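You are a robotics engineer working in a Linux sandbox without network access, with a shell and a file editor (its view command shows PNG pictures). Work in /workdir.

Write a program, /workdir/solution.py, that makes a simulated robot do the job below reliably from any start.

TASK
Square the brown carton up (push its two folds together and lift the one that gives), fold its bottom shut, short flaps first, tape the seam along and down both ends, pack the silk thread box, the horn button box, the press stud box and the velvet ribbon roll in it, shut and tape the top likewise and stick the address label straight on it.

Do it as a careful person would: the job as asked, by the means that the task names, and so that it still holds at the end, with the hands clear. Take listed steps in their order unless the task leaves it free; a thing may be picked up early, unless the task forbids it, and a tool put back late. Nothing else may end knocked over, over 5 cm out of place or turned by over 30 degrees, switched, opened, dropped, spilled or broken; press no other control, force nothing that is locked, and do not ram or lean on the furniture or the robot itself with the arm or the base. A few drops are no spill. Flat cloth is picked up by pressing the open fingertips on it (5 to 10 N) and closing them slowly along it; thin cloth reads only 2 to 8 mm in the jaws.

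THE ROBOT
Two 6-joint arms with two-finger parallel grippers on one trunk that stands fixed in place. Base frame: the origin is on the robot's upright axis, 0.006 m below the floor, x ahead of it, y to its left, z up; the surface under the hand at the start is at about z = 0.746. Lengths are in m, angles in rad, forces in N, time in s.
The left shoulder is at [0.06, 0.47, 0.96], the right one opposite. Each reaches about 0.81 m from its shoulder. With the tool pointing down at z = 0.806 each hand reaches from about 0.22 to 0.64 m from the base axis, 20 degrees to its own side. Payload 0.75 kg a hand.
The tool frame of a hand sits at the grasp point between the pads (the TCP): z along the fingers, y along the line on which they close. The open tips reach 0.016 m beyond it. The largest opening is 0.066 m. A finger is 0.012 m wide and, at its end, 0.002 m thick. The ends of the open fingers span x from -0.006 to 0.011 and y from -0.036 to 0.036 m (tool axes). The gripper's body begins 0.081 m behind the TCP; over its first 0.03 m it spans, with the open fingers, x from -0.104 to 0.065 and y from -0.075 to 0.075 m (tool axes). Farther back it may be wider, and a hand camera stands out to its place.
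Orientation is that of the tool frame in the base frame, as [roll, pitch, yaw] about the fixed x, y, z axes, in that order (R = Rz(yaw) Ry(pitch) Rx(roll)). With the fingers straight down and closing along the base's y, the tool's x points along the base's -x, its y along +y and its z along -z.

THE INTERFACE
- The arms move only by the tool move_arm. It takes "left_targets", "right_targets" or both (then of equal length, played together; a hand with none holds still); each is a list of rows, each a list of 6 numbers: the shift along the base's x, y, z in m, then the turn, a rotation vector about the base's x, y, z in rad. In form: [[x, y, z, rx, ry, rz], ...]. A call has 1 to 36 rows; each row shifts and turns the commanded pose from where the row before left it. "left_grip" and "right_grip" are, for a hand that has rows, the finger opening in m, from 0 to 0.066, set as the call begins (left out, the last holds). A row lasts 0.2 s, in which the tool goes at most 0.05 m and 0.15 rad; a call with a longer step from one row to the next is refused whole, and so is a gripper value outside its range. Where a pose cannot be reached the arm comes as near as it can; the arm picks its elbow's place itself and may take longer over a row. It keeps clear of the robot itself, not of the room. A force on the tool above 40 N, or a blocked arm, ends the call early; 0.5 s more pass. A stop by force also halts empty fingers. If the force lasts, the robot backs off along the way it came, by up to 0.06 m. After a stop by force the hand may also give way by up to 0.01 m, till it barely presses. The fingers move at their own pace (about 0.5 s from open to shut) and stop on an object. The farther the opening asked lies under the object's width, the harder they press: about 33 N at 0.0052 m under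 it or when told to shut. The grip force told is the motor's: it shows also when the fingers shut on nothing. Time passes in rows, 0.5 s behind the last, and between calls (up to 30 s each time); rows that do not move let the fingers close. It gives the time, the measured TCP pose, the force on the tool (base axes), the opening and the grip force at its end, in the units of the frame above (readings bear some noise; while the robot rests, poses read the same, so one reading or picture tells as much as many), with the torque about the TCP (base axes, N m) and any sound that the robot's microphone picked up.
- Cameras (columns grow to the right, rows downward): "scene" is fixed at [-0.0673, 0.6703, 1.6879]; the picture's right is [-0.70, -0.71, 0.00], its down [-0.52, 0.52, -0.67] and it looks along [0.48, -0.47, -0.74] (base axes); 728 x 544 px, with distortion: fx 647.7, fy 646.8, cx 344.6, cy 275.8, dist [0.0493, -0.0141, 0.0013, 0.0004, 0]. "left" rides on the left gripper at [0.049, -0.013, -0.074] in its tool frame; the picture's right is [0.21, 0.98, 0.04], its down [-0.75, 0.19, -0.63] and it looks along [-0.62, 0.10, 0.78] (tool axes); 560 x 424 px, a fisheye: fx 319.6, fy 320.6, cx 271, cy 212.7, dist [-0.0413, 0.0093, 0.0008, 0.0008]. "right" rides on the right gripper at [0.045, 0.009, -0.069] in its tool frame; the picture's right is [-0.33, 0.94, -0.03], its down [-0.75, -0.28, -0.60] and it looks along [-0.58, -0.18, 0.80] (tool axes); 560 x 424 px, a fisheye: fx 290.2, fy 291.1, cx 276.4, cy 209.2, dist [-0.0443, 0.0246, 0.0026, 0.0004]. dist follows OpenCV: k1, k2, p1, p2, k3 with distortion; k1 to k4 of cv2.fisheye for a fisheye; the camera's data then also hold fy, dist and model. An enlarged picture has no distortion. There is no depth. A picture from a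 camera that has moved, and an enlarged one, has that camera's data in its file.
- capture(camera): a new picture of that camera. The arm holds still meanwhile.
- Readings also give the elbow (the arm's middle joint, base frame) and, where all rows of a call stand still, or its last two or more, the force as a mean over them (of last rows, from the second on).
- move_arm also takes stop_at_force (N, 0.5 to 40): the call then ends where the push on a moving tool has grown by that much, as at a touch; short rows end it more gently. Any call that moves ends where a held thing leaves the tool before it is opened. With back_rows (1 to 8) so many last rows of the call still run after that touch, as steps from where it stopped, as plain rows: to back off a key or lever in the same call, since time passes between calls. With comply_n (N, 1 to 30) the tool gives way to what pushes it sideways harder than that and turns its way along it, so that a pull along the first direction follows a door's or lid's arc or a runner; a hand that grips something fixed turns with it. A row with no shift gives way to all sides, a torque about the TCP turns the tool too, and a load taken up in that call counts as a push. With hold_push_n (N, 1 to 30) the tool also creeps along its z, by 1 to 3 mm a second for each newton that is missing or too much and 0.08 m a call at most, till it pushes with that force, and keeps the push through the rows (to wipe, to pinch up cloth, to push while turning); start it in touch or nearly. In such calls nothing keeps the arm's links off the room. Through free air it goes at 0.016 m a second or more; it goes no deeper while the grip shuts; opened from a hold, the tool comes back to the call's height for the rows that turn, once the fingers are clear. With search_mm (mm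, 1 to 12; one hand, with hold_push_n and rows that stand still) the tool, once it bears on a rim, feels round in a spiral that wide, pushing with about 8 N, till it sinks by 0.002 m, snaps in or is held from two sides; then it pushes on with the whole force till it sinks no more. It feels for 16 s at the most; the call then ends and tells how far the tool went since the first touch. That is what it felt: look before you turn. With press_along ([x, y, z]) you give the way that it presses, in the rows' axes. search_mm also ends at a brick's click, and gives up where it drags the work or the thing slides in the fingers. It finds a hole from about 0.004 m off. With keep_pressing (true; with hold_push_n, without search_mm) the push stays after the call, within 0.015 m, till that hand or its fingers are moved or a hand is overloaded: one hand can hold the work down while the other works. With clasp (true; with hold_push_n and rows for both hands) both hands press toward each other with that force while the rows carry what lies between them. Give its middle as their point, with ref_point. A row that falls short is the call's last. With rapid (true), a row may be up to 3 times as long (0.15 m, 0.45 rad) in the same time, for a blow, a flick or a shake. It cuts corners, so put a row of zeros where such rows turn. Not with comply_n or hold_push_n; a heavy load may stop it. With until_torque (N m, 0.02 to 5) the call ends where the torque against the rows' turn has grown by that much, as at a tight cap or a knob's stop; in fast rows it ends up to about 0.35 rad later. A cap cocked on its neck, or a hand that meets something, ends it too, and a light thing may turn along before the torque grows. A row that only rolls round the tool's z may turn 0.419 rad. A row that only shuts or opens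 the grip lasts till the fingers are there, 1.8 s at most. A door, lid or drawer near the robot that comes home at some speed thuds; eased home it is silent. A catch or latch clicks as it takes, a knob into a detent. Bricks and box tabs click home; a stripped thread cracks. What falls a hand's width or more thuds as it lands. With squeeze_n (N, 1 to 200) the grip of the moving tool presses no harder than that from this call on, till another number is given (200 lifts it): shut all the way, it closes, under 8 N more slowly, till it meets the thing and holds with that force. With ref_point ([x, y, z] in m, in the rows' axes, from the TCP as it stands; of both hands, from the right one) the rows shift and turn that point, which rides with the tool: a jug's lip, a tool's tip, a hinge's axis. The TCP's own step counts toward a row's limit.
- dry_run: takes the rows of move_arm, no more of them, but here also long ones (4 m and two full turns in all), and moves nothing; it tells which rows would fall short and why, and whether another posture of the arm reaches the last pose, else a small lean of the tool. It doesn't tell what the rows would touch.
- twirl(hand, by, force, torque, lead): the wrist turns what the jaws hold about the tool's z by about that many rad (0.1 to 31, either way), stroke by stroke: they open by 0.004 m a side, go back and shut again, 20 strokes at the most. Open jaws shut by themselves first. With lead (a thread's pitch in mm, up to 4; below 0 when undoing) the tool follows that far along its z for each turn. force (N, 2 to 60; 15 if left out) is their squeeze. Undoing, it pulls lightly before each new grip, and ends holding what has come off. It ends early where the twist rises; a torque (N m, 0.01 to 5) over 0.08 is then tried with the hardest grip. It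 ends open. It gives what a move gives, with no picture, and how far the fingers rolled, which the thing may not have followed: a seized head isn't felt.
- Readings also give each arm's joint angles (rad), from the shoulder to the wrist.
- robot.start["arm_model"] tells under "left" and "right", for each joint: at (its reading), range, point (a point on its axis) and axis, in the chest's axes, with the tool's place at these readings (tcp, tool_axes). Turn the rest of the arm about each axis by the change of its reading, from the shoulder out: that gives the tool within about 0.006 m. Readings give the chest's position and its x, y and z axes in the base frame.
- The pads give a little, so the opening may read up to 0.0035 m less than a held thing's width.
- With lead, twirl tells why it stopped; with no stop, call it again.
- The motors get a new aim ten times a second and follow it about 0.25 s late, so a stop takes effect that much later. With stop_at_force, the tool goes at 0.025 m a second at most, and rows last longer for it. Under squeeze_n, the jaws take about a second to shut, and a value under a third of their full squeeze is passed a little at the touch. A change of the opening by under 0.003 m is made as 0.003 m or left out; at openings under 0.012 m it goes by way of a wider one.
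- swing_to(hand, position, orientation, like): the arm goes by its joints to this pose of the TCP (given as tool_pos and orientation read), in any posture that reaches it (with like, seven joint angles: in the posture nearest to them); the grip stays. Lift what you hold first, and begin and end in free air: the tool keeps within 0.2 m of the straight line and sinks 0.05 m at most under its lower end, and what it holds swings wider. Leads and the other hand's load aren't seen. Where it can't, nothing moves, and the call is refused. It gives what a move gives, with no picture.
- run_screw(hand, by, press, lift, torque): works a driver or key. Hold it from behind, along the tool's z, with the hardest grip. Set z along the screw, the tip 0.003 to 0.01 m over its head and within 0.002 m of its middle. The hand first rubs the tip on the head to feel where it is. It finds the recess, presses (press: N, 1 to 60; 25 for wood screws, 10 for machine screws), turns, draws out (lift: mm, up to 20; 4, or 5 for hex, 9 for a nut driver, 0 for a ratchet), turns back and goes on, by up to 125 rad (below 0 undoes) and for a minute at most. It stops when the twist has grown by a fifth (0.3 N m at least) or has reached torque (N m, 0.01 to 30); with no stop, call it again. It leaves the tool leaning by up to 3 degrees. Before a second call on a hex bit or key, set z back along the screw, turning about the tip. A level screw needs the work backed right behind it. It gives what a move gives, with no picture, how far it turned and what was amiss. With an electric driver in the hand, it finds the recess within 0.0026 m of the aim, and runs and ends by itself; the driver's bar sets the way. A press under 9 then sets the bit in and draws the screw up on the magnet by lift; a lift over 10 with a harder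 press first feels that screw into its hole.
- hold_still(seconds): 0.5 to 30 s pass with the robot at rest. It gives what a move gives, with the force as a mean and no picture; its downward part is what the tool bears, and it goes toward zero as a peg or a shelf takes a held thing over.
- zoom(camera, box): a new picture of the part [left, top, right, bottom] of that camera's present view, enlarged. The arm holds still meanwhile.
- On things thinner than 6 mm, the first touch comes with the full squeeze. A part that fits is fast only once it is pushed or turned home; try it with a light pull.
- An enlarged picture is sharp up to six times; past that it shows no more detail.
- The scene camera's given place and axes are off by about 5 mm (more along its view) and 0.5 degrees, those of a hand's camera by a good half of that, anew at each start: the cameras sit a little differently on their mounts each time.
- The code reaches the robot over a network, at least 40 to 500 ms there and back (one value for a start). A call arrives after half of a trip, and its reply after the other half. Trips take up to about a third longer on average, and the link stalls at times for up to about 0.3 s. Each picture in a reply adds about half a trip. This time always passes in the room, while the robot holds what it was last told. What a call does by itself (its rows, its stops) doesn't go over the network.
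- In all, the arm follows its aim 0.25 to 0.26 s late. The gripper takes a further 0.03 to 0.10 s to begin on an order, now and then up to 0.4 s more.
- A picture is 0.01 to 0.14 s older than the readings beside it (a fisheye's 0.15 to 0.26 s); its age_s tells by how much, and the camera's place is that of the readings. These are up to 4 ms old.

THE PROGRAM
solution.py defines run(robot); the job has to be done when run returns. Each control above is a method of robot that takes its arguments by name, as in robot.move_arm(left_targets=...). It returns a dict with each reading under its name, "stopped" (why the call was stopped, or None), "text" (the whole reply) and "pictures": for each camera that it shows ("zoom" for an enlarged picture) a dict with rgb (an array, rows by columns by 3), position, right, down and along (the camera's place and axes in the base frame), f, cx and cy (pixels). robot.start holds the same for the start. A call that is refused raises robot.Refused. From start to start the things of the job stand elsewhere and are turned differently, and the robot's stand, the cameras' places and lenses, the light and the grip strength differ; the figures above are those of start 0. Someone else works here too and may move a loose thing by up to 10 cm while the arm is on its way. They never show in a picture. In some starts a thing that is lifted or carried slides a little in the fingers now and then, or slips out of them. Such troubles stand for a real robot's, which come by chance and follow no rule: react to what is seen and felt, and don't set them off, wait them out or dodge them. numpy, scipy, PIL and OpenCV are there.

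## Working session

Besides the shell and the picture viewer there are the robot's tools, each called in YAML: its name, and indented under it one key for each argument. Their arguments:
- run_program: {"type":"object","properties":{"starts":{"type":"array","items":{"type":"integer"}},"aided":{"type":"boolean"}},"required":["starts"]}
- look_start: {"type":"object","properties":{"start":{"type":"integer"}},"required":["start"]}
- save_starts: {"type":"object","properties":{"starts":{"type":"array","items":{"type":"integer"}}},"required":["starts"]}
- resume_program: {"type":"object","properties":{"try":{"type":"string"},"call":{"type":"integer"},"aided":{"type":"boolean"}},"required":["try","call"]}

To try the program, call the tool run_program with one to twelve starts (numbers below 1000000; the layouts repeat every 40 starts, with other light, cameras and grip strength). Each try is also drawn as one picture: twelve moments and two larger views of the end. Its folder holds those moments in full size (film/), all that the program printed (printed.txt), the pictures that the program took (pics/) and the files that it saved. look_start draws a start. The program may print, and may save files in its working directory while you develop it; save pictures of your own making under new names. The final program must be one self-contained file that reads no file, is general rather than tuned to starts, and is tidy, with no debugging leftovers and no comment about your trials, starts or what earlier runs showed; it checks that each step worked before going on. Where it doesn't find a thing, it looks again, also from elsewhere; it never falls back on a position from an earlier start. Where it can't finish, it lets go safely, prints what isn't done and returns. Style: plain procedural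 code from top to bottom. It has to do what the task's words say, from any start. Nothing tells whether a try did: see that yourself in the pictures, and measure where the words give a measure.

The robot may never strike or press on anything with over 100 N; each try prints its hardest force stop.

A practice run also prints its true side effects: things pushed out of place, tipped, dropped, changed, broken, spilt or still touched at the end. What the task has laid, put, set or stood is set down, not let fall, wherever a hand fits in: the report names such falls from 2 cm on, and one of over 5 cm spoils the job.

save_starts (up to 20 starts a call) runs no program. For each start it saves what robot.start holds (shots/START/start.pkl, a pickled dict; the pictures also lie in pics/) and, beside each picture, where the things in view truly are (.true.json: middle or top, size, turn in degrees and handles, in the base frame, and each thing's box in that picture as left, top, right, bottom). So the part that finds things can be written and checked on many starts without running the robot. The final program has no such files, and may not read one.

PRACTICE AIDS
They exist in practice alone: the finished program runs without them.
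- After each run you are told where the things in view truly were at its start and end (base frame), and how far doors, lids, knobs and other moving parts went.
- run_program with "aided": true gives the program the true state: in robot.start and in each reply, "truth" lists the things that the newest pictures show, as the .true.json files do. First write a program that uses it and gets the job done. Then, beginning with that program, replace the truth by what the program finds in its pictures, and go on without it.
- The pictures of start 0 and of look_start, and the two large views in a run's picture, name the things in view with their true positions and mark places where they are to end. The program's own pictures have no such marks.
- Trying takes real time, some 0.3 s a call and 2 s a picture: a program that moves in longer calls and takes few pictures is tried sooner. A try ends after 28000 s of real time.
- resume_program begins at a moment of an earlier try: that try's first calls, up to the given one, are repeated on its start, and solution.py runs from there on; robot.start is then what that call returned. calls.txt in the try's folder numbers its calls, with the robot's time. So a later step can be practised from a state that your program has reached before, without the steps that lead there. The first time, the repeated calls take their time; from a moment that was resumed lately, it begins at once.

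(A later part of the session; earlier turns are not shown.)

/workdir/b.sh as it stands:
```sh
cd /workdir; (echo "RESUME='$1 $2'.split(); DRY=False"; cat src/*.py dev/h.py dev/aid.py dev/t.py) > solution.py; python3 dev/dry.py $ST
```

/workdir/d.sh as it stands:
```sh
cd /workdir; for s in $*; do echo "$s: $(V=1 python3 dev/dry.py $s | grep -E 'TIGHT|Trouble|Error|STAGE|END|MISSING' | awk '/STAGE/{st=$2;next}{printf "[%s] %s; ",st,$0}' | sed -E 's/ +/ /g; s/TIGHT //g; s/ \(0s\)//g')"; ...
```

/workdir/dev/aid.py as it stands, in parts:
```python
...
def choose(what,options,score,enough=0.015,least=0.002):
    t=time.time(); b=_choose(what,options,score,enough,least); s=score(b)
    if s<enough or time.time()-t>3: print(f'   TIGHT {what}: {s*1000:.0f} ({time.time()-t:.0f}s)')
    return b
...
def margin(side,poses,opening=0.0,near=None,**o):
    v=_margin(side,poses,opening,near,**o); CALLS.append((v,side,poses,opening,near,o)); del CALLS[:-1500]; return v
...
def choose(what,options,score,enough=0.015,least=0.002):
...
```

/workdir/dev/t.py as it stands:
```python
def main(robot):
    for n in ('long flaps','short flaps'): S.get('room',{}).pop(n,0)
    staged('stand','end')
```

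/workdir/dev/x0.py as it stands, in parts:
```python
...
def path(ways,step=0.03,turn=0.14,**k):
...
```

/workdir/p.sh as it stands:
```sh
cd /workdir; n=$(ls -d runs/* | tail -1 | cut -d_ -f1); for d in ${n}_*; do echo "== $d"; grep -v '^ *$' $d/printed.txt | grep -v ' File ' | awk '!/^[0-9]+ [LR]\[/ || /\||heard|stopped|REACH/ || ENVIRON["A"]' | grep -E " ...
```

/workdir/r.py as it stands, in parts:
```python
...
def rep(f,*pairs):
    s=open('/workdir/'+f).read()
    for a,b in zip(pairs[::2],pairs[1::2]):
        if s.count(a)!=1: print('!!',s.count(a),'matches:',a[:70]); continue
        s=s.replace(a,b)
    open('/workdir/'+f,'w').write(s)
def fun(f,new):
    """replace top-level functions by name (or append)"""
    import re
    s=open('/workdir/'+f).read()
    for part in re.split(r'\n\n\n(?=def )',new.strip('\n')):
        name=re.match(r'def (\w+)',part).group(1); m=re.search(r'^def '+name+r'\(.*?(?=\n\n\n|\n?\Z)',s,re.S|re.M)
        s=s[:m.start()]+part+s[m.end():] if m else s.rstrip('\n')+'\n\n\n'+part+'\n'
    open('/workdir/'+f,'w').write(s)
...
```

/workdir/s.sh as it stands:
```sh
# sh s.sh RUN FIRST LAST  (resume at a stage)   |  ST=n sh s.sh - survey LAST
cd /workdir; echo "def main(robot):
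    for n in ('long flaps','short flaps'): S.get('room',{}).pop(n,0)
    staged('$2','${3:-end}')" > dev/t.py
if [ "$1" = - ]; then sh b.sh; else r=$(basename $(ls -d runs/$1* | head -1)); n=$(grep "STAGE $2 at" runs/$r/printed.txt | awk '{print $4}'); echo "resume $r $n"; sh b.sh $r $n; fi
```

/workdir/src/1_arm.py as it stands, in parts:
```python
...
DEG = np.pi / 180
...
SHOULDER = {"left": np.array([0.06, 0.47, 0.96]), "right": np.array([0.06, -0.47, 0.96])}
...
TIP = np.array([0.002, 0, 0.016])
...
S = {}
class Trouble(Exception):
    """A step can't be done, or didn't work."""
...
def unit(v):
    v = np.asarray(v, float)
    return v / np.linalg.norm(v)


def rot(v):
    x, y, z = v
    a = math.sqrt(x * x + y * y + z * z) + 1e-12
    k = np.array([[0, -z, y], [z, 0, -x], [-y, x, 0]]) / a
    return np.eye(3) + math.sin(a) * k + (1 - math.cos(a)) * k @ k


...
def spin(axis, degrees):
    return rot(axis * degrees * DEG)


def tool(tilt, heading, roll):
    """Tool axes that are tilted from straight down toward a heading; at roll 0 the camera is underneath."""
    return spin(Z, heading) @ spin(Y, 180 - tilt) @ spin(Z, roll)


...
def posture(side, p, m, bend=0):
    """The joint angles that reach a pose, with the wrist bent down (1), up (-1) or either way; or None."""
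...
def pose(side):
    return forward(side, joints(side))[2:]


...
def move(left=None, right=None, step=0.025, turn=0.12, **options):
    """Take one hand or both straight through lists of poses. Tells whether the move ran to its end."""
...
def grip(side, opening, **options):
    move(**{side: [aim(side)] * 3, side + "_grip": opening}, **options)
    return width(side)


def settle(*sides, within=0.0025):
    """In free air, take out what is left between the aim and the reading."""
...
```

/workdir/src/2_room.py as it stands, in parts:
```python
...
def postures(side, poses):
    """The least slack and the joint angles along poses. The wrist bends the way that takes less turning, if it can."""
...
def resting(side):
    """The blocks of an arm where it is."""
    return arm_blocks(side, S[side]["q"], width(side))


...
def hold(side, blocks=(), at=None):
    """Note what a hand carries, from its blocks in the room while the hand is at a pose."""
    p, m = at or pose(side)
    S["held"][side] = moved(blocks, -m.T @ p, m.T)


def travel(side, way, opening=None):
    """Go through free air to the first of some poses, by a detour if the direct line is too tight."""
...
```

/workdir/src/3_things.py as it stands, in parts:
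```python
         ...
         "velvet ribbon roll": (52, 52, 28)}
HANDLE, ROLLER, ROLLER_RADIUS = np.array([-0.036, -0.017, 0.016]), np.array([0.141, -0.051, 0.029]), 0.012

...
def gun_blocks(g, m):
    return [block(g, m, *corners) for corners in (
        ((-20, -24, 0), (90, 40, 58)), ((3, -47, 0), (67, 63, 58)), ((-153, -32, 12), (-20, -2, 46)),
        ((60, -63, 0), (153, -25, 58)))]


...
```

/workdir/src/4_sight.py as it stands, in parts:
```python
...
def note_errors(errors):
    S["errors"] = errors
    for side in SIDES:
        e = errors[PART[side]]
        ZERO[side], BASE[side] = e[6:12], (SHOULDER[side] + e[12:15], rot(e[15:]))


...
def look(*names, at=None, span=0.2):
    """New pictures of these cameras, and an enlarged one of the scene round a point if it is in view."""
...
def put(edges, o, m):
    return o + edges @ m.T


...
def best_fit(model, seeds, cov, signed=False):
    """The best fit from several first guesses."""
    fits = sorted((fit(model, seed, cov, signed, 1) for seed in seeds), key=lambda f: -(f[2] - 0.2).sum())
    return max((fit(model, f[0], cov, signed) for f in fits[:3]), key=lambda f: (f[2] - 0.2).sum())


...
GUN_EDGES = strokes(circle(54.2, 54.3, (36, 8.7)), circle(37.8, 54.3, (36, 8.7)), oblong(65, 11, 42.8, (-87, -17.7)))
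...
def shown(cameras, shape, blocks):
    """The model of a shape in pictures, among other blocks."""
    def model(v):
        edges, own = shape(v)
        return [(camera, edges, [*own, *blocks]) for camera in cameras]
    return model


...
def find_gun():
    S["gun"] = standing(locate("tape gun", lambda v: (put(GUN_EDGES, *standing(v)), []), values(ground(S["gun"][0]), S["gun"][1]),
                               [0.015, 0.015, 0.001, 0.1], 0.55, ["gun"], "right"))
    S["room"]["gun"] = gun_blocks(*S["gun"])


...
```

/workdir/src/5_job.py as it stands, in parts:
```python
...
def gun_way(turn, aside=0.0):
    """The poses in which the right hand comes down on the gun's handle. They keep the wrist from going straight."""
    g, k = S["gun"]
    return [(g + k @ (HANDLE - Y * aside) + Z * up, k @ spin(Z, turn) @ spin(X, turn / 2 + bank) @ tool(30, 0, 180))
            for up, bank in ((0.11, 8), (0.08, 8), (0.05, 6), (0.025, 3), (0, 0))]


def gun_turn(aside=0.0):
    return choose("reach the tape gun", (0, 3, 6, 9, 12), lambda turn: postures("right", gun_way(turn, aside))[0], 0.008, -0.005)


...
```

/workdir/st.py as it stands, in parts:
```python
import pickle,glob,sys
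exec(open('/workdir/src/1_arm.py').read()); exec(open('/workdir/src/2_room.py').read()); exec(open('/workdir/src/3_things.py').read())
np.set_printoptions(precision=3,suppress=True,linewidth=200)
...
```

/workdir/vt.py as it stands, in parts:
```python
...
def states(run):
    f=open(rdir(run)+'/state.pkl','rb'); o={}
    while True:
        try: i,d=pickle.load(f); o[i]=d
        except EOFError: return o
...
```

View /workdir/pics/m.png

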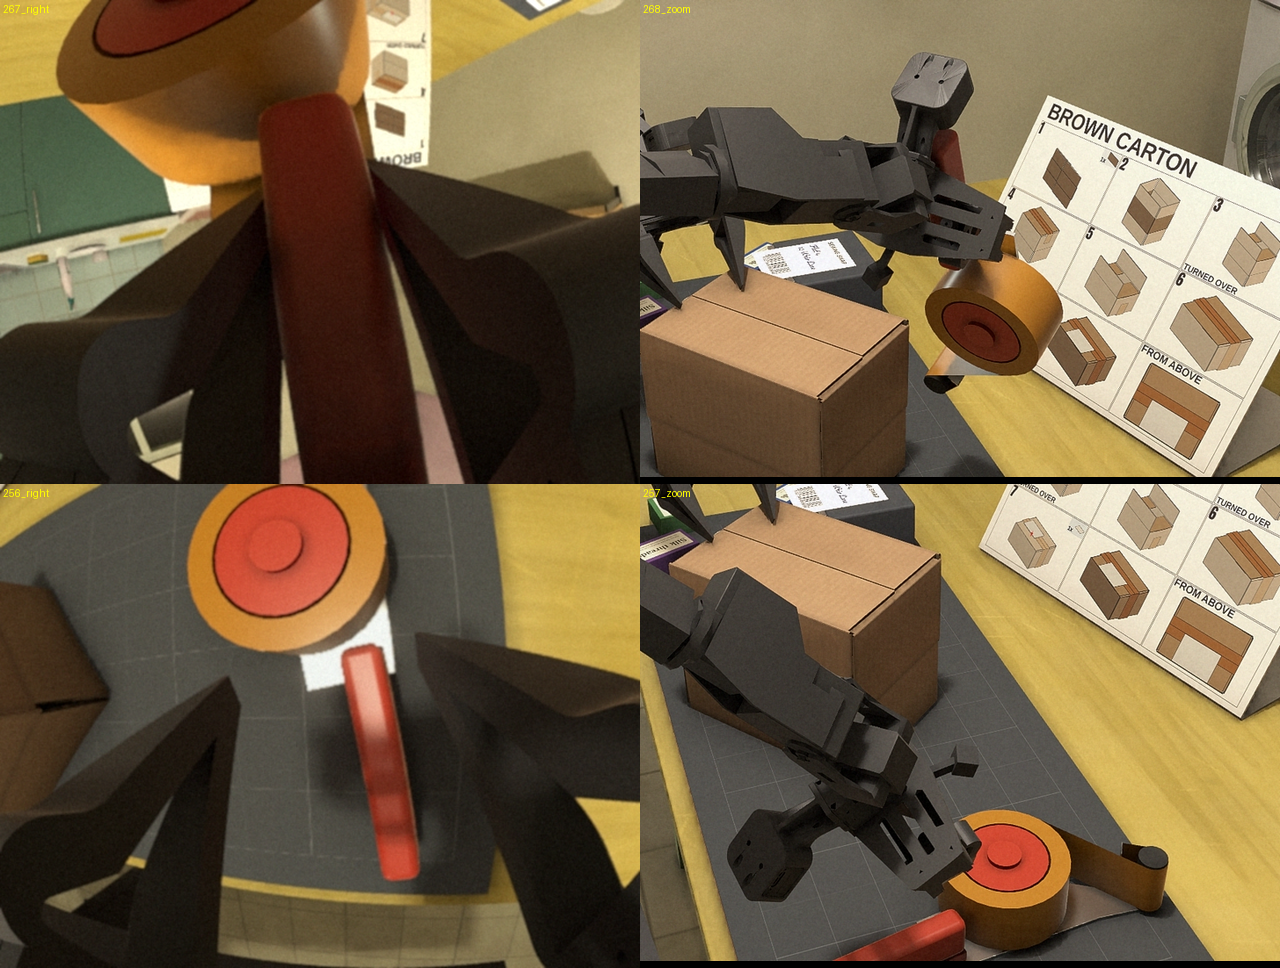

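```bash
cd /workdir && for d in $(ls -d runs/* | tail -22); do echo "$d $(stat -c '%y' $d/solution.py | cut -c12-19) $(stat -c '%y' $d/printed.txt | cut -c12-19) $(wc -l < $d/calls.txt) $(grep END $d/printed.txt)"; done; grep -v '^ *$' runs/089_start7/printed.txt | awk '/^266/{f=1} f' | head -14 | cut -c1-120
```

```text
runs/075_start9 23:15:44 23:22:02 142 END 142 435
runs/076_start9 23:30:29 23:31:19 141 END 141 421
runs/077_start9 23:37:44 23:39:14 151 END 151 450
runs/078_start9 23:44:57 23:46:32 158 END 158 469
runs/079_start9 23:47:09 23:48:47 157 END 157 468
runs/080_start9 23:49:24 23:55:15 279 END 279 773
runs/081_start9 23:56:00 00:08:25 351 END 351 998
runs/082_start9 00:11:04 00:19:59 300 END 300 861
runs/083_start9 00:21:23 00:35:56 403 END 403 1144
runs/084_start9 00:43:11 00:50:33 379 END 379 1091
runs/085_start10 01:10:11 01:10:20 6     finally: S['robot'].dump(); print('END',S['robot'].n,round(S['reply']['time'])); print(' '*3000)
runs/085_start12 01:09:37 01:09:45 6     finally: S['robot'].dump(); print('END',S['robot'].n,round(S['reply']['time'])); print(' '*3000)
runs/085_start18 01:10:10 01:10:17 6     finally: S['robot'].dump(); print('END',S['robot'].n,round(S['reply']['time'])); print(' '*3000)
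runs/085_start3 01:09:37 01:09:45 6     finally: S['robot'].dump(); print('END',S['robot'].n,round(S['reply']['time'])); print(' '*3000)
runs/085_start7 01:09:36 01:09:44 6     finally: S['robot'].dump(); print('END',S['robot'].n,round(S['reply']['time'])); print(' '*3000)
runs/085_start9 01:09:34 01:09:41 6     finally: S['robot'].dump(); print('END',S['robot'].n,round(S['reply']['time'])); print(' '*3000)
runs/086_start12 01:12:00 01:16:44 270 END 270 341
runs/086_start3 01:11:58 01:17:21 271 END 271 412
runs/086_start9 01:12:00 01:17:02 271 END 271 379
runs/087_start7 01:30:27 01:34:14 116 END 116 275
runs/088_start7 01:35:16 01:39:35 134 END 134 338
runs/089_start7 01:41:20 01:51:44 287 END 287 764
266 L[446 -73 980] e[-1 0 -6] 1d F[ 11 -10 -2] g0.0   
267 L[445 -72 974] e[-1 1 -6] 1d F[0 2 2] g0.0   
268 R[ 392 -559 878] e[-2 1 -2] 1d F[ 1 1 -1] g21.6   | W90 c[380,-233,879] y-46 t90 BB=53 FB=48 FT=4 LB=88 RB=87 
269 R[ 393 -559 796] e[-2 1 1] 1d F[0 0 1] g21.9   
270 R[ 393 -559 770] e[-1 1 0] 1d F[-1 0 0] g21.9   | W90 c[380,-233,879] y-46 t90 BB=53 FB=48 FT=4 LB=87 RB=87 
271 R[ 394 -559 770] e[0 0 0] 1d F[ 1 -1 2] g49.8   
272 R[ 393 -560 881] e[-1 -1 1] 0d F[ 0 0 -5] g49.8   
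STAGE turn at 272
274 R[ 247 -313 1094] e[ 0 -1 2] 0d F[ 2 0 -4] g65.7   
275 L[ 251 109 1209] e[0 1 0] 0d F[ 1 -1 -2] g65.7   | W90 c[380,-233,879] y-46 t90 BB=53 FB=48 LB=87 RB=87 
   carton q0.56/893 [1,1] 1 at [31,0] 10 sh 0 fl 54 87 44(48) 87 
281 R[ 470 -331 807] e[-2 0 2] 0d F[-5 -1 2] g35.7   
282 L[ 354 -175 960] e[0 1 0] 0d F[-5 14 -1] g0.0   
283 L[ 353 -179 935] e[ 0 -4 12] 2d F[ 2 -9 14] g0.0   | W90 c[384,-213,879] y-52 t90 BB=52 FB=53 LB=87 RB=87 
```

```bash
cd /workdir && cat > /tmp/e.py <<'EOF'
from r import *
rep('src/3_things.py','np.array([-0.036, -0.017, 0.016])','np.array([-0.03, -0.017, 0.016])')
fun('src/4_sight.py','''
def gun_in_jaws(v):
    """The gun's place and axes in the hand, once it has shifted and turned about the pads."""
    axes = rot(v[3:]) @ tool(30, 0, 180).T
    return v[:3] - TIP - axes @ (HANDLE - tool(30, 0, 180) @ TIP), axes


def find_roller():
    """See how the tape gun sits in the jaws."""
    hold("right")
    model = shown(look("right", at=pose("right")[0] - Z * 0.07), lambda v: (put(put(GUN_EDGES, *gun_in_jaws(v)), *pose("right")), []), [])
    v, _, found = best_fit(model, [np.r_[0, 0, 0, Y * swivel * DEG] for swivel in range(-24, 13, 6)],
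                           np.diag([0.003, 0.001, 0.003, 0.02, 0.06, 0.02]) ** 2)
    if found.mean() < 0.35:
        raise Trouble("the tape gun can't be seen in the hand")
    note_gun(*gun_in_jaws(v))


def note_gun(g, axes):
    S["roller"], S["held"]["right"], S["room"]["gun"] = (g + axes @ ROLLER, axes), gun_blocks(g, axes), []
''')
fun(J,'''
def raising_way(swing):
    """The poses in which the gun is tipped up on its nose, lifted and swung round. Held level, it would swivel in the jaws."""
    g, k = S["gun"]
    p, m = gun_way(gun_turn())[-1]
    nose = g + k @ (ROLLER * [1, 1, 0] + X * ROLLER_RADIUS)
    handy = SHOULDER["right"] + unit((p - SHOULDER["right"]) * [1, 1, 0]) * 0.37
    way = []
    for part in np.linspace(0, 1, 7)[1:]:
        tip = spin(k[:, 1], 45 * part)
        way.append((np.r_[(p + (handy - p) * part)[:2], (nose + tip @ (p - nose))[2] + 0.006], tip @ m))
    p, m = way[-1]
    return way + [(p + Z * 0.05, spin(Z, turn) @ m) for turn in np.linspace(0, swing, 7)]


def take_gun():
    travel("right", gun_way(gun_turn()), 0.05)
    find_gun()
    way = gun_way(gun_turn())
    move(right=way[1:3])
    settle("right")
    move(right=way[3:], step=0.008)
    if not 0.017 < grip("right", 0.0, squeeze_n=200) < 0.027:
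        raise Trouble("the tape gun's handle was missed")
    note_gun(*gun_in_jaws(np.zeros(6)))
    swing = choose("raise the tape gun", (-150, 150, -120, 120, -90, 90), lambda swing: min(
        postures("right", way + raising_way(swing))[0] + 0.02, margin("right", raising_way(swing)[6:], 0.022, beside=resting("left"))))
    move(right=raising_way(swing), step=0.015)
''')
EOF
python3 - <<'EOF'
import sys; sys.path.insert(0,'/workdir'); exec(open('/tmp/e.py').read())
EOF
cat > e.sh <<'EOF'
cd /workdir; python3 -c "
import sys; sys.path.insert(0,'/workdir')
from r import *
exec(sys.stdin.read())"
EOF
W=1 V=1 sh s.sh 089 tape1 end | grep -vE '^[0-9]+ [LR]' | cut -c1-200; ST=7 sh s.sh - survey tape1; sh d.sh 3 5 8 9 10 12 17 18
```

```text
resume 089_start7 205
STAGE tape1 at 205
   WHY r z[-0.26 -0.02 -0.97] q5=2.95:1 . . . . . (-0.3,1.2,1.6)
"/workdir/solution.py", line 1857, in run
  File "/workdir/solution.py", line 2016, in main
  File "/workdir/solution.py", line 1965, in staged
  File "/workdir/solution.py", line 1754, in job
  File "/workdir/solution.py", line 1529, in tape
  File "/workdir/solution.py", line 1489, in take_gun
  File "/workdir/solution.py", line 1994, in choose
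  File "/workdir/solution.py", line 1969, in choose
  File "/workdir/solution.py", line 415, in choose
Trouble: there is no room to raise the tape gun

END 210 586
"/workdir/solution.py", line 1857, in run
  File "/workdir/solution.py", line 1529, in tape
  File "/workdir/solution.py", line 1489, in take_gun
Trouble: there is no room to raise the tape gun

END 74 218
3: [square] reach the left fold: 6; [stand] Trouble: there is no room to stand the carton up; [stand] END 18 55; 
5: [fold1] push the left flap: 8 (1s); [fold1] push the right flap: 15 (1s); [tape1] Trouble: there is no room to raise the tape gun; [tape1] END 75 226; 
8: [square] reach the right fold: 7; [fold1] push the left flap: 8 (1s); [fold1] push the right flap: 15 (1s); [turn] END 132 353; 
9: [fold1] push the left flap: 8 (1s); [fold1] push the right flap: 15 (1s); [tape1] Trouble: there is no room to raise the tape gun; [tape1] END 75 222; 
10: [fold1] push the left flap: 8 (1s); [fold1] push the right flap: 15 (1s); [tape1] raise the tape gun: 14; [turn] END 122 332; 
12: [fold1] push the left flap: 8 (1s); [fold1] push the right flap: 15 (1s); [tape1] Trouble: there is no room to raise the tape gun; [tape1] END 83 242; 
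17: [fold1] push the left flap: 8 (1s); [fold1] push the right flap: 15 (1s); [tape1] Trouble: there is no room to raise the tape gun; [tape1] END 87 261; 
18: [fold1] push the left flap: 8 (1s); [fold1] push the right flap: 15 (1s); [fold1] move the left hand: -0 (1s); [turn] END 124 335; 
```

```bash
cd /workdir && sh e.sh <<'EOF'
rep(J,'''(nose + tip @ (p - nose))[2] + 0.006], tip @ m))''','''(nose + tip @ (p - nose))[2] + 0.006], spin(Z, swing * part / 6) @ tip @ m))''',
'(-150, 150, -120, 120, -90, 90)','(-130, 130, -100, 100)')
EOF
ST=7 sh s.sh - survey tape1; sh d.sh 5 9 12 17 18;  W=1 V=1 sh s.sh 089 tape1 end | grep -vE '^[0-9]+ [LR]' | cut -c1-200
```

```text
"/workdir/solution.py", line 1857, in run
  File "/workdir/solution.py", line 1529, in tape
  File "/workdir/solution.py", line 1489, in take_gun
Trouble: there is no room to raise the tape gun

END 74 218
5: [fold1] push the left flap: 8 (1s); [fold1] push the right flap: 15 (1s); [tape1] Trouble: there is no room to raise the tape gun; [tape1] END 75 226; 
9: [fold1] push the left flap: 8 (1s); [fold1] push the right flap: 15 (1s); [tape1] Trouble: there is no room to raise the tape gun; [tape1] END 75 222; 
12: [fold1] push the left flap: 8 (1s); [fold1] push the right flap: 15 (1s); [tape1] Trouble: there is no room to raise the tape gun; [tape1] END 83 242; 
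17: [fold1] push the left flap: 8 (1s); [fold1] push the right flap: 15 (1s); [tape1] Trouble: there is no room to raise the tape gun; [tape1] END 87 261; 
18: [fold1] push the left flap: 8 (1s); [fold1] push the right flap: 15 (1s); [fold1] move the left hand: -0 (1s); [turn] END 124 334; 
resume 089_start7 205
STAGE tape1 at 205
"/workdir/solution.py", line 1857, in run
  File "/workdir/solution.py", line 2016, in main
  File "/workdir/solution.py", line 1965, in staged
  File "/workdir/solution.py", line 1754, in job
  File "/workdir/solution.py", line 1529, in tape
  File "/workdir/solution.py", line 1489, in take_gun
  File "/workdir/solution.py", line 1994, in choose
  File "/workdir/solution.py", line 1969, in choose
  File "/workdir/solution.py", line 415, in choose
Trouble: there is no room to raise the tape gun

END 210 586
```

```bash
cd /workdir && python3 - <<'EOF'
exec(open('/workdir/vt.py').read())
st=states('089'); S.update(st[219]); note_errors(S['errors'])
way=gun_way(gun_turn()); print(gun_turn(),np.array(postures('right',way)[1]))
for sw in(-130,130):
    print(sw,np.array([posture('right',*a,1) if posture('right',*a,1) is not None else np.zeros(6) for a in raising_way(sw)]))
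print(st[222]['right']['q'])
EOF
```

```text
0 [[-0.35 -0.13  2.43  0.72  0.51  2.17]
 [-0.35 -0.04  2.47  0.91  0.42  1.96]
 [-0.33  0.06  2.5   1.18  0.31  1.67]
 [-0.29  0.14  2.53  1.62  0.23  1.23]
 [-0.25  0.24  2.54  2.28  0.22  0.57]]
-130 [[-0.2   0.13  2.43  0.41  0.21  2.54]
 [ 0.    0.    0.    0.    0.    0.  ]
 [ 0.    0.    0.    0.    0.    0.  ]
 [ 0.    0.    0.    0.    0.    0.  ]
 [ 0.    0.    0.    0.    0.    0.  ]
 [-0.17  0.3   1.67  0.04  1.42 -3.02]
 [-0.17  0.25  1.57  0.04  1.57 -3.01]
 [-0.21  0.23  1.6   0.12  1.54 -2.7 ]
 [-0.25  0.19  1.66  0.19  1.48 -2.38]
 [-0.28  0.14  1.73  0.25  1.38 -2.05]
 [-0.29  0.08  1.81  0.28  1.28 -1.71]
 [-0.29  0.01  1.89  0.27  1.16 -1.34]
 [-0.26 -0.04  1.95  0.22  1.05 -0.92]]
130 [[-0.24  0.13  2.42  0.6   0.26  2.21]
 [-0.22  0.11  2.28  0.22  0.52  2.54]
 [-0.18  0.12  2.14  0.09  0.76  2.63]
 [-0.15  0.16  1.99  0.    0.99  2.66]
 [-0.11  0.21  1.85 -0.07  1.19  2.66]
 [-0.07  0.28  1.71 -0.13  1.38  2.65]
 [-0.07  0.22  1.61 -0.13  1.53  2.63]
 [-0.04  0.18  1.67 -0.2   1.46  2.31]
 [-0.01  0.13  1.74 -0.25  1.36  1.98]
 [-0.    0.06  1.83 -0.27  1.25  1.64]
 [-0.01  0.    1.9  -0.26  1.14  1.26]
 [-0.05 -0.05  1.96 -0.2   1.04  0.83]
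 [-0.1  -0.08  2.   -0.09  0.97  0.36]]
[ 0.13 -0.11  1.91  0.78  0.52 -0.95]
```

```bash
cd /workdir && sh e.sh <<'EOF'
rep(J,'''    swing = choose("raise the tape gun", (-130, 130, -100, 100), lambda swing: min(
        postures("right", way + raising_way(swing))[0] + 0.02, margin("right", raising_way(swing)[6:], 0.022, beside=resting("left"))))
    move(right=raising_way(swing), step=0.015)''','''    move(right=choose("raise the tape gun", map(raising_way, (0.05, 0.1, 0.15, 0.2)),
                      lambda way: margin("right", way[6:], 0.022, beside=resting("left"))), step=0.012)''',
'def raising_way(swing)','def raising_way(lift)','spin(Z, swing * part / 6)','spin(Z, 24 * part)',
'[(p + Z * 0.05, spin(Z, turn) @ m) for turn in np.linspace(0, swing, 7)]','[(p + Z * lift, spin(Z, turn) @ m) for turn in np.linspace(0, 130, 7)]')
EOF
ST=7 sh s.sh - survey tape1; sh d.sh 5 9 12 17 18 8 10;  W=1 V=1 sh s.sh 089 tape1 end | grep -vE '^[0-9]+ [LR]' | cut -c1-200
```

```text
END 121 326
5: [fold1] push the left flap: 8 (1s); [fold1] push the right flap: 15 (1s); [turn] END 122 338; 
9: [fold1] push the left flap: 8 (1s); [fold1] push the right flap: 15 (1s); [turn] END 122 329; 
12: [fold1] push the left flap: 8 (1s); [fold1] push the right flap: 15 (1s); [turn] END 130 350; 
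17: [fold1] push the left flap: 8 (1s); [fold1] push the right flap: 15 (1s); [turn] END 135 374; 
18: [fold1] push the left flap: 8 (1s); [fold1] push the right flap: 15 (1s); [fold1] move the left hand: -0 (1s); [turn] END 124 334; 
8: [square] reach the right fold: 7; [fold1] push the left flap: 8 (1s); [fold1] push the right flap: 15 (1s); [turn] END 132 354; 
10: [fold1] push the left flap: 8 (1s); [fold1] push the right flap: 15 (1s); [turn] END 122 332; 
resume 089_start7 205
STAGE tape1 at 205
STAGE turn at 258
STAGE open at 279
STAGE silk at 295
   TIGHT pack the silk thread box: 6 (0s)
   WHY r z[ 0.16  0.31 -0.94] (0.2,1.1,-1.6) walls:11 walls:9 far flap:8 walls:6
STAGE horn at 320
   TIGHT pack the horn button box: 4 (0s)
   WHY r z[-0.35 -0.02 -0.94] (0.2,1.8,1.7) . walls:9 walls:4 walls:4
STAGE press at 345
   TIGHT pack the press stud box: 5 (0s)
   WHY r z[-0.11 -0.38 -0.92] (-0.2,1.8,-1.4) . walls:11 walls:6 far flap:5
STAGE velvet at 368
   TIGHT pack the velvet ribbon roll: 2 (0s)
   WHY r z[ 0.39  0.05 -0.92] (-0.3,1.0,1.9) far flap:12 walls:5 far flap:5 right flap:2
STAGE fold2 at 391
   TIGHT push the left flap: 13 (1s)
STAGE tape2 at 424
STAGE label at 479
STAGE end at 504
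END 504 1418
```

resume_program:
  try: "089_start7"
  call: 205
  aided: true

```text
start 7: the program ran to its end; ended at 1624 s after 414 calls; force stops 0; side effects: none; picture: runs/090_start7/film.png
truly, at the start (base frame, m): brown carton middle [0.463, -0.104, 0.755], turned -96.0 degrees; silk thread box middle [0.341, 0.15, 0.769], turned -164.0 degrees; brown carton inside top [0.418, -0.099, 0.831], turned -96.0 degrees; horn button box middle [0.383, 0.252, 0.768], turned 92.0 degrees; press stud box middle [0.545, 0.231, 0.766], turned -151.0 degrees; velvet ribbon roll middle [0.431, 0.134, 0.768], turned 23.0 degrees; address label middle [0.559, 0.113, 0.828], turned -96.0 degrees; brown carton left bottom flap middle [0.381, -0.066, 0.761], turned to 0.0 degrees (shut 90.0, open 0.0); brown carton front bottom flap middle [0.374, -0.095, 0.755], turned to 0.0 degrees (shut 90.0, open 0.0); brown carton left wall middle [0.465, -0.074, 0.761], turned to 2.0 degrees (shut 90.0, open 0.0); brown carton back bottom flap middle [0.36, -0.244, 0.764], turned to 0.0 degrees (shut 90.0, open 0.0); black project board middle [0.45, -0.178, 0.747], turned -96.0 degrees; brown carton right bottom flap middle [0.361, -0.275, 0.757], turned to -0.0 degrees (shut 90.0, open 0.0); brown carton back wall middle [0.448, -0.253, 0.764], turned to 178.0 degrees (shut 90.0, open 0.0); brown carton right wall middle [0.445, -0.283, 0.757], turned to 2.0 degrees (shut 90.0, open 0.0); brown carton left top flap middle [0.55, -0.082, 0.761], turned to 0.0 degrees (shut 90.0, open 0.0)
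truly, at the end (base frame, m): brown carton middle [0.453, -0.116, 0.805], turned -60.0 degrees; address label middle [0.379, -0.133, 0.858], turned -149.0 degrees; brown carton back top flap middle [0.353, -0.173, 0.856], turned to 90.3 degrees (shut 90.0, open 0.0); brown carton right top flap middle [0.421, -0.213, 0.852], turned to 90.0 degrees (shut 90.0, open 0.0); brown carton back wall middle [0.32, -0.192, 0.805], turned to 89.7 degrees (shut 90.0, open 0.0); brown carton left top flap middle [0.352, -0.095, 0.852], turned to 90.0 degrees (shut 90.0, open 0.0); brown carton front top flap middle [0.42, -0.135, 0.856], turned to 90.3 degrees (shut 90.0, open 0.0); brown carton right wall middle [0.44, -0.246, 0.805], turned to 90.3 degrees (shut 90.0, open 0.0); brown carton back bottom flap middle [0.353, -0.173, 0.755], turned to 90.0 degrees (shut 90.0, open 0.0); brown carton left wall middle [0.333, -0.062, 0.805], turned to 90.3 degrees (shut 90.0, open 0.0); brown carton right bottom flap middle [0.421, -0.213, 0.758], turned to 89.7 degrees (shut 90.0, open 0.0); red tape gun middle [0.434, -0.498, 0.782], turned 5.0 degrees; black project board middle [0.451, -0.178, 0.747], turned -96.0 degrees
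truly, parts that move: brown carton left bottom flap turns from 90 (shut) to 0 (open) degrees: 0 at the start, 0 to 140.9 on the way, 89.7 at the end; brown carton front bottom flap turns from 90 (shut) to 0 (open) degrees: 0 at the start, -1.5 to 90.3 on the way, 90 at the end; brown carton left wall turns from 90 (shut) to 0 (open) degrees: 2 at the start, 2 to 92.5 on the way, 90.3 at the end; brown carton back bottom flap turns from 90 (shut) to 0 (open) degrees: 0 at the start, -1.7 to 90.3 on the way, 90 at the end; brown carton right bottom flap turns from 90 (shut) to 0 (open) degrees: -0 at the start, -0.1 to 101.6 on the way, 89.7 at the end; brown carton back wall turns from 90 (shut) to 0 (open) degrees: 178 at the start, 87.5 to 178 on the way, 89.7 at the end; brown carton right wall turns from 90 (shut) to 0 (open) degrees: 2 at the start, 2 to 92.5 on the way, 90.3 at the end; brown carton left top flap turns from 90 (shut) to 0 (open) degrees: 0 at the start, -45.8 to 139.7 on the way, 90 at the end
```

```bash
cd /workdir; ls -d runs/* | tail -2; grep -v '^ *$' runs/090_start7/printed.txt | grep -E '^   |STAGE|heard|END|Trouble|stopped' | sed -E 's/ e\[[^]]*\]//; s/ [BFLR]B=90//g; s/ +/ /g' | cut -c1-170
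```

```text
runs/089_start7
runs/090_start7
STAGE tape1 at 205
 carton q0.51/797 [0,0] 1 at [10,6] -1 sh 1 fl 89 91 90 89 | W91 c[350,-215,879] y-57 t90 FT=4 
 gun q0.70/180 [-2,0,2] 0 
 roller q0.78/102 [2,1,0] [-4,-1,-1] slip [0,4,0] 
232 R[ 494 -286 1063] 3d F[10 -2 -2] g21.9 heard: rip | W90 c[350,-214,880] y-57 t90 FT=3 
235 R[ 455 -227 1116] 2d F[6 2 7] g21.6 heard: snap, rip, rip, rip 
244 R[ 332 -29 1107] 2d F[-1 -8 3] g21.9 heard: rip 
253 R[ 298 16 1040] 2d F[-2 13 -6] g23.1 heard: rip | W90 c[352,-216,879] y-57 t90 
255 R[ 325 -24 1049] 1d F[-1 11 -2] g23.4 heard: snap | W90 c[359,-219,879] y-55 t90 
STAGE turn at 264
 carton q0.60/885 [1,1] 1 at [17,5] 2 sh 1 fl 78(90) 90 73(90) 88 
STAGE open at 290
 carton q0.58/1035 [0,1] 1 at [-8,2] -1 sh 0 fl -4 1 -0 16 
 carton q0.56/1027 [0,0] 1 at [-12,9] -1 sh 0 fl -3 -25 -0 -31 
STAGE silk at 314
 carton q0.59/1078 [0,0] 1 at [-16,3] -3 sh 0 fl -32 -25 -32 -32 
 good q0.78/115 silk [2,1,-1] 0 [1,0,0] t 0 
 good q0.76/78 silk [0,1,0] 0 [0,0,0] t 0 
 TIGHT pack the silk thread box: 6 (0s)
STAGE horn at 352
 carton q0.58/1081 [0,0] 1 at [-16,3] -3 sh 0 fl -32 -25 -32 -33 
 good q0.83/87 horn [1,1,0] 0 [0,0,0] t 0 
 good q0.84/64 horn [0,1,0] 0 [0,0,0] t 0 
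 TIGHT pack the horn button box: 5 (0s)
STAGE press at 389
 carton q0.58/1083 [0,0] 1 at [-16,3] -3 sh 0 fl -33 -25 -32 -33 
 good q0.69/100 press [-1,-1,-1] 0 [0,0,0] t 0 
 good q0.72/94 press [2,1,0] -1 [0,0,0] t 0 
 TIGHT pack the press stud box: 6 (0s)
STAGE velvet at 425
 carton q0.57/1086 [0,0] 1 at [-16,3] -3 sh 0 fl -33 -25 -32 -31 
 good q0.87/62 velve [1,0,-1] 0 [1,1,0] t 0 
 good q0.82/42 velve [0,1,0] 0 [1,1,0] t 0 
 good q0.83/60 velve [-1,0,1] 0 [1,1,0] t 0 
 good q0.80/53 velve [0,0,0] 0 [1,1,0] t 0 
 TIGHT pack the velvet ribbon roll: -0 (0s)
STAGE fold2 at 474
 carton q0.57/1078 [0,0] 1 at [-15,3] -3 sh 0 fl -33 -25 -32 -31 
 carton q0.59/1010 [0,0] 1 at [-24,21] -2 sh 0 fl -32 60 -33 63 
 TIGHT push the left flap: 12 (1s)
STAGE tape2 at 514
 carton q0.67/737 [0,-1] 1 at [-21,21] -2 sh 0 fl 90 100(90) 90 90 
 gun q0.69/154 [-1,1,1] 0 
 roller q0.72/104 [0,1,0] [-2,-1,0] slip [0,5,0] 
542 R[ 461 -276 986] 2d F[ 9 -1 -7] g21.9 heard: rip 
543 R[ 460 -273 1010] 2d F[ 3 -1 -6] g22.2 heard: rip 
545 R[ 443 -242 1042] 0d F[4 0 5] g21.6 REACH right hand out of reach, approached as far as the arm can: row 12 (row 12: joint 6 at its end (1 is at the shoulder); short 
STAGE label at 582
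 carton q0.57/948 [0,0] 1 at [-21,22] -3 sh 0 fl 89 90 90 90 
 label q0.61/150 [1,-2,0] 
 carton q0.50/961 [1,0] 1 at [-18,24] -3 sh 0 fl 90 47(90) 89 89 
STAGE end at 619
END 619 1622
```

View /workdir/runs/090_start7/film.png

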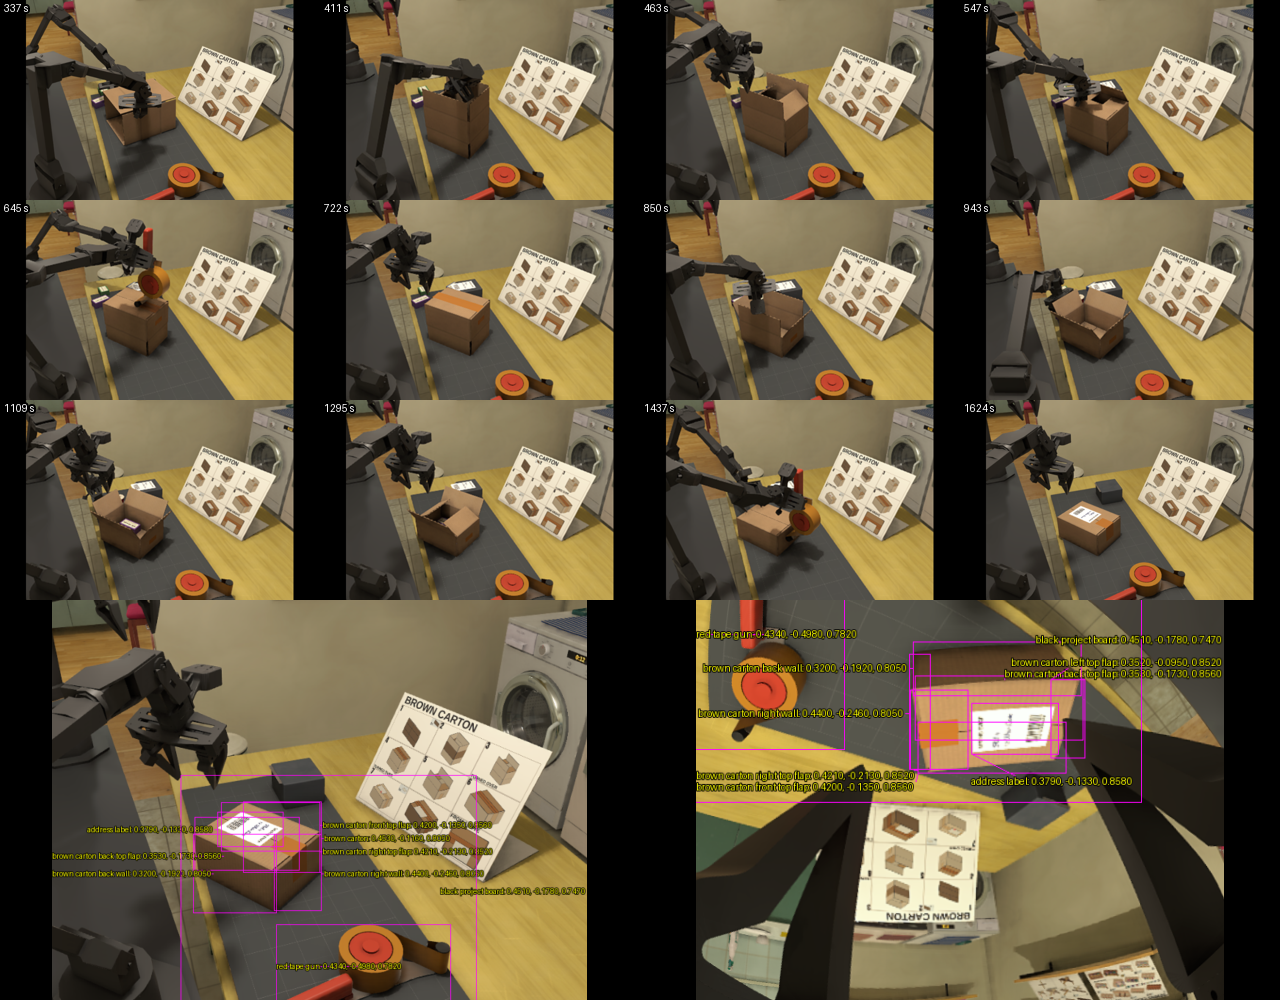

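```bash
cd /workdir && grep -v '^ *$' runs/090_start7/printed.txt | awk '$1>=226 && $1<=258 || $1>=536 && $1<=577' | sed -E 's/ [BFLR][BT]=90//g; s/ +/ /g; s/\[ /[/g; s/W90 //; s/ t90//' | cut -c1-250; ls runs/090_start7/v*
```

```text
226 R[510 -310 1064] e[0 1 0] 0d F[2 0 -6] g21.6 
227 R[503 -299 1063] e[1 -2 -1] 1d F[10 0 -3] g21.6 
228 R[501 -297 1063] e[1 -3 0] 2d F[10 -2 -4] g21.6 
229 R[500 -295 1063] e[2 -4 -1] 2d F[10 -1 -4] g21.9 
230 R[498 -292 1064] e[2 -5 0] 2d F[10 -2 -3] g21.9 
231 R[497 -290 1064] e[3 -6 0] 3d F[11 -2 -3] g21.9 | c[350,-215,880] y-57 FT=3 
232 R[494 -286 1063] e[3 -6 0] 3d F[10 -2 -2] g21.9 heard: rip | c[350,-214,880] y-57 FT=3 
233 R[492 -282 1086] e[2 -4 -6] 2d F[4 -2 -10] g22.2 | c[347,-211,883] y-58 
234 R[494 -283 1121] e[1 1 -9] 1d F[9 1 0] g21.6 | c[349,-214,879] y-58 
235 R[455 -227 1116] e[-1 -2 12] 2d F[6 2 7] g21.6 heard: snap, rip, rip, rip 
236 L[371 -107 950] e[0 -1 -3] 0d F[0 -1 -4] g66.0 
237 L[367 -77 987] e[0 0 -7] 0d F[6 -8 -2] g66.0 
238 L[367 -77 984] e[0 1 -3] 0d F[0 0 1] g66.0 
240 L[436 -106 960] e[-2 0 0] 0d F[-10 7 1] g0.0 
241 L[439 -106 937] e[1 0 13] 1d F[-2 5 9] g0.0 
242 L[439 -106 936] e[1 0 13] 1d F[0 3 11] g0.0 
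244 R[332 -29 1107] e[2 -1 7] 2d F[-1 -8 3] g21.9 heard: rip 
245 R[281 48 1036] e[-1 0 -8] 1d F[-1 0 -1] g21.6 
246 R[283 48 1045] e[1 0 1] 0d F[0 -5 -6] g21.6 | c[349,-214,880] y-58 
247 R[289 33 1041] e[-3 2 -2] 0d F[-1 13 -5] g21.9 | c[350,-214,880] y-58 
248 R[290 31 1041] e[-5 3 -3] 1d F[-2 12 -5] g21.9 | c[350,-214,879] y-58 
249 R[291 28 1042] e[-6 4 -2] 1d F[-2 13 -5] g21.9 | c[350,-215,879] y-58 
250 R[293 25 1042] e[-6 4 -2] 1d F[-2 14 -5] g22.2 
251 R[294 22 1041] e[-7 4 -3] 1d F[-2 14 -5] g22.5 
252 R[297 19 1041] e[-7 4 -3] 1d F[-2 15 -5] g22.8 | c[351,-215,879] y-58 
253 R[298 16 1040] e[-8 5 -3] 2d F[-2 13 -6] g23.1 heard: rip | c[352,-216,879] y-57 
254 R[302 12 1014] e[-6 4 -2] 2d F[-4 4 -1] g23.4 | c[358,-219,879] y-55 
255 R[325 -24 1049] e[-6 4 -1] 1d F[-1 11 -2] g23.4 heard: snap | c[359,-219,879] y-55 
256 R[503 -301 1167] e[-1 0 -6] 1d F[-7 -1 -9] g21.9 
257 L[440 -105 948] e[2 1 -6] 0d F[0 0 -4] g0.0 | c[358,-219,879] y-55 
258 L[445 -73 978] e[0 1 -7] 0d F[10 -9 -2] g0.0 
536 R[476 -298 987] e[0 0 -2] 0d F[8 1 -4] g21.6 
537 R[475 -296 989] e[-1 2 -1] 1d F[1 2 -7] g21.6 
538 R[468 -286 988] e[1 -2 -2] 1d F[8 0 -6] g21.6 
539 R[467 -285 988] e[2 -4 -2] 1d F[10 -1 -5] g21.6 
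540 R[465 -282 986] e[1 -5 -4] 2d F[8 -2 -7] g21.9 
541 R[464 -279 986] e[2 -5 -3] 2d F[10 -2 -5] g21.9 
542 R[461 -276 986] e[2 -5 -3] 2d F[9 -1 -7] g21.9 heard: rip 
543 R[460 -273 1010] e[2 -5 -8] 2d F[3 -1 -6] g22.2 heard: rip 
544 R[459 -270 1047] e[0 0 -8] 1d F[8 2 -2] g21.6 
545 R[443 -242 1042] e[0 0 0] 0d F[4 0 5] g21.6 REACH right hand out of reach, approached as far as the arm can: row 12 (row 12: joint 6 at its end (1 is at the shoulder); short by 0.005 m and 0.0 rad) heard: rip, rip 
546 L[342 -88 877] e[0 0 -3] 1d F[0 0 -4] g66.0 
547 L[339 -58 916] e[0 2 -5] 0d F[5 -7 -3] g66.0 
548 L[338 -57 912] e[0 1 -4] 1d F[-1 1 2] g66.0 
550 L[407 -90 883] e[-2 1 -3] 1d F[-4 3 1] g0.0 
551 L[410 -92 887] e[1 -1 1] 1d F[-7 7 1] g0.0 
552 L[413 -95 863] e[4 -4 13] 1d F[-9 9 8] g0.0 
553 L[414 -97 863] e[5 -5 12] 2d F[-7 7 12] g0.0 
569 R[440 -236 1042] e[0 0 0] 0d F[1 -2 8] g21.6 REACH right hand out of reach, approached as far as the arm can: row 1 (row 1: joint 6 at its end (1 is at the shoulder); short by 0.01 m and 0.017 rad) 
571 L[409 -90 870] e[0 1 -11] 0d F[4 -4 -4] g0.0 
572 L[417 -59 902] e[0 0 -10] 0d F[9 -7 -5] g0.0 
573 L[417 -58 897] e[-1 1 -6] 1d F[-4 3 1] g0.0 
574 R[440 -236 1042] e[0 0 0] 0d F[0 0 3] g21.6 
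576 R[399 -518 876] e[-3 1 -3] 1d F[0 0 0] g21.6 
577 R[400 -519 792] e[-2 0 -2] 1d F[-1 -2 -1] g21.6 
runs/090_start7/v210_carton.jpg
runs/090_start7/v215_gun.jpg
runs/090_start7/v224_roller.jpg
runs/090_start7/v270_carton.jpg
runs/090_start7/v296_carton.jpg
runs/090_start7/v308_carton.jpg
runs/090_start7/v321_carton.jpg
runs/090_start7/v326_good.jpg
runs/090_start7/v342_good.jpg
runs/090_start7/v358_carton.jpg
runs/090_start7/v363_good.jpg
runs/090_start7/v379_good.jpg
runs/090_start7/v395_carton.jpg
runs/090_start7/v400_good.jpg
runs/090_start7/v415_good.jpg
runs/090_start7/v431_carton.jpg
runs/090_start7/v436_good.jpg
runs/090_start7/v450_good.jpg
runs/090_start7/v460_good.jpg
runs/090_start7/v465_good.jpg
runs/090_start7/v480_carton.jpg
runs/090_start7/v492_carton.jpg
runs/090_start7/v519_carton.jpg
runs/090_start7/v525_gun.jpg
runs/090_start7/v534_roller.jpg
runs/090_start7/v588_carton.jpg
runs/090_start7/v593_label.jpg
runs/090_start7/v619_carton.jpg
```

```bash
cd /workdir && ls runs/090_start7/pics/*.png | tr '\n' ' ' | sed 's#runs/090_start7/pics/##g' | cut -c1-400; grep -l "snap" runs/*/printed.txt | tr '\n' ' '; for r in $(grep -l "snap" runs/*/printed.txt | tail -7 | head -6); do echo $r; grep heard $r | sed -E 's/ +/ /g; s/\|.*//' | cut -c1-110; done
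```

```text
250_left.png 251_right.png 252_zoom.png 256_left.png 257_right.png 258_zoom.png 267_right.png 268_zoom.png 315_left.png 316_right.png 317_zoom.png 343_left.png 344_right.png 345_zoom.png 355_left.png 356_right.png 357_zoom.png 369_left.png 370_right.png 371_zoom.png 374_left.png 375_right.png 376_zoom.png 391_left.png 392_right.png 393_zoom.png 408_left.png 409_right.png 410_zoom.png 413_left.png 
runs/047_start9/printed.txt runs/049_start9/printed.txt runs/052_start9/printed.txt runs/053_start9/printed.txt runs/054_start9/printed.txt runs/074_start9/printed.txt runs/084_start9/printed.txt runs/090_start7/printed.txt runs/049_start9/printed.txt
181 R[ 492 -308 1108] e[ 0 -1 -6] 1d F[-8 1 -7] g21.6 heard: snap 
runs/052_start9/printed.txt
161 R[ 468 -274 1097] e[ 4 -6 -7] 3d F[ 0 -7 -3] g22.0 heard: rip 
162 R[ 465 -270 1092] e[ 3 -7 -4] 3d F[ 2 -6 1] g22.0 heard: rip 
178 R[ 341 43 1040] e[ 5 -3 2] 2d F[ 0 -1 6] g22.0 heard: snap 
runs/053_start9/printed.txt
162 R[ 463 -261 1103] e[1 2 4] 2d F[ 4 0 10] g21.6 heard: rip 
163 R[ 454 -241 1104] e[ 0 -1 5] 1d F[-4 -4 0] g21.6 heard: rip 
164 R[ 443 -218 1104] e[ 0 -1 5] 1d F[-3 -5 0] g21.6 heard: rip 
165 R[ 434 -194 1105] e[-1 0 6] 1d F[-2 -6 0] g21.6 heard: rip 
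171 R[ 403 -116 1115] e[ 1 -2 11] 1d F[-1 -7 3] g21.6 heard: rip, rip 
172 R[ 377 -51 1113] e[ 2 -2 12] 1d F[-2 -7 4] g21.6 heard: rip, rip 
173 R[ 351 13 1103] e[ 2 -2 10] 1d F[ 0 -11 2] g22.0 heard: rip, rip 
175 R[ 325 65 1082] e[-3 1 22] 3d F[ 1 15 12] g22.7 heard: rip 
176 R[ 332 54 1081] e[ 0 -1 21] 2d F[ 0 14 10] g22.7 heard: rip 
181 R[ 338 45 1059] e[ 2 -1 19] 5d F[ 1 5 14] g25.9 heard: rip 
183 R[ 366 -27 1170] e[ 30 -73 131] 37d F[ 3 12 1] g21.6 heard: rip, snap 
runs/054_start9/printed.txt
174 R[ 344 27 1104] e[ 1 -1 6] 1d F[ -2 -12 0] g21.6 heard: rip 
178 R[ 335 40 1059] e[-4 3 -9] 2d F[ 2 17 -2] g21.6 heard: snap 
runs/074_start9/printed.txt
94 R[ 521 -235 1046] e[ 6 -8 -2] 3d F[12 -1 -5] g22.0 heard: rip 
95 R[ 518 -233 1070] e[ 6 -7 -6] 3d F[ 5 -3 -10] g22.0 heard: rip 
97 R[ 467 -181 1102] e[ 0 0 14] 2d F[7 1 7] g21.6 heard: rip, rip, rip 
106 R[ 307 -21 1093] e[ 3 1 12] 3d F[ 1 -7 5] g22.7 heard: rip 
107 R[ 240 38 1018] e[-3 -1 -8] 2d F[-1 3 -1] g21.6 heard: rip 
109 R[ 252 30 1021] e[-5 6 -5] 1d F[-3 13 -5] g22.0 heard: rip 
110 R[252 27 998] e[-7 5 0] 1d F[-4 5 0] g22.0 heard: rip 
114 R[ 532 -244 1151] e[ 0 0 -7] 1d F[-8 -1 -8] g22.0 heard: snap 
runs/084_start9/printed.txt
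333 R[ 503 -252 979] e[ 4 -5 0] 3d F[12 0 -5] g21.6 heard: rip 
334 R[ 502 -247 998] e[ 4 -3 -9] 3d F[ 4 -1 -8] g22.0 heard: rip 
336 R[ 460 -184 1037] e[ 3 2 17] 3d F[4 0 9] g21.6 heard: rip, rip, rip 
343 R[ 327 4 1020] e[4 1 8] 3d F[ 1 -8 7] g23.0 heard: rip 
344 R[275 77 946] e[ 1 2 -9] 1d F[-1 2 -1] g21.6 heard: rip 
347 R[277 65 957] e[-8 6 2] 2d F[-4 18 -7] g22.3 heard: rip 
348 R[281 62 929] e[-5 6 2] 2d F[-4 5 -1] g23.0 heard: rip, snap, rip 
349 R[305 28 962] e[-5 6 0] 2d F[-2 13 -3] g23.0 heard: snap 
```

```bash
cd /workdir && python3 - <<'EOF'
import cv2,glob,numpy as np
a=cv2.imread('runs/090_start7/pics/317_zoom.png'); b=cv2.imread('runs/090_start7/pics/345_zoom.png'); c=cv2.imread('runs/090_start7/pics/315_left.png'); d=cv2.imread('runs/090_start7/pics/268_zoom.png')
print(a.shape,c.shape)
g=lambda i:(255*(i/255.)**0.7).astype(np.uint8)
r=lambda i:cv2.resize(g(i),(640,480),interpolation=cv2.INTER_CUBIC)
cv2.imwrite('pics/m.png',np.vstack([np.hstack([r(a),r(b)]),np.hstack([r(c[80:300,140:430]),r(d)])]))
EOF
```

```text
(543, 728, 3) (424, 560, 3)
```

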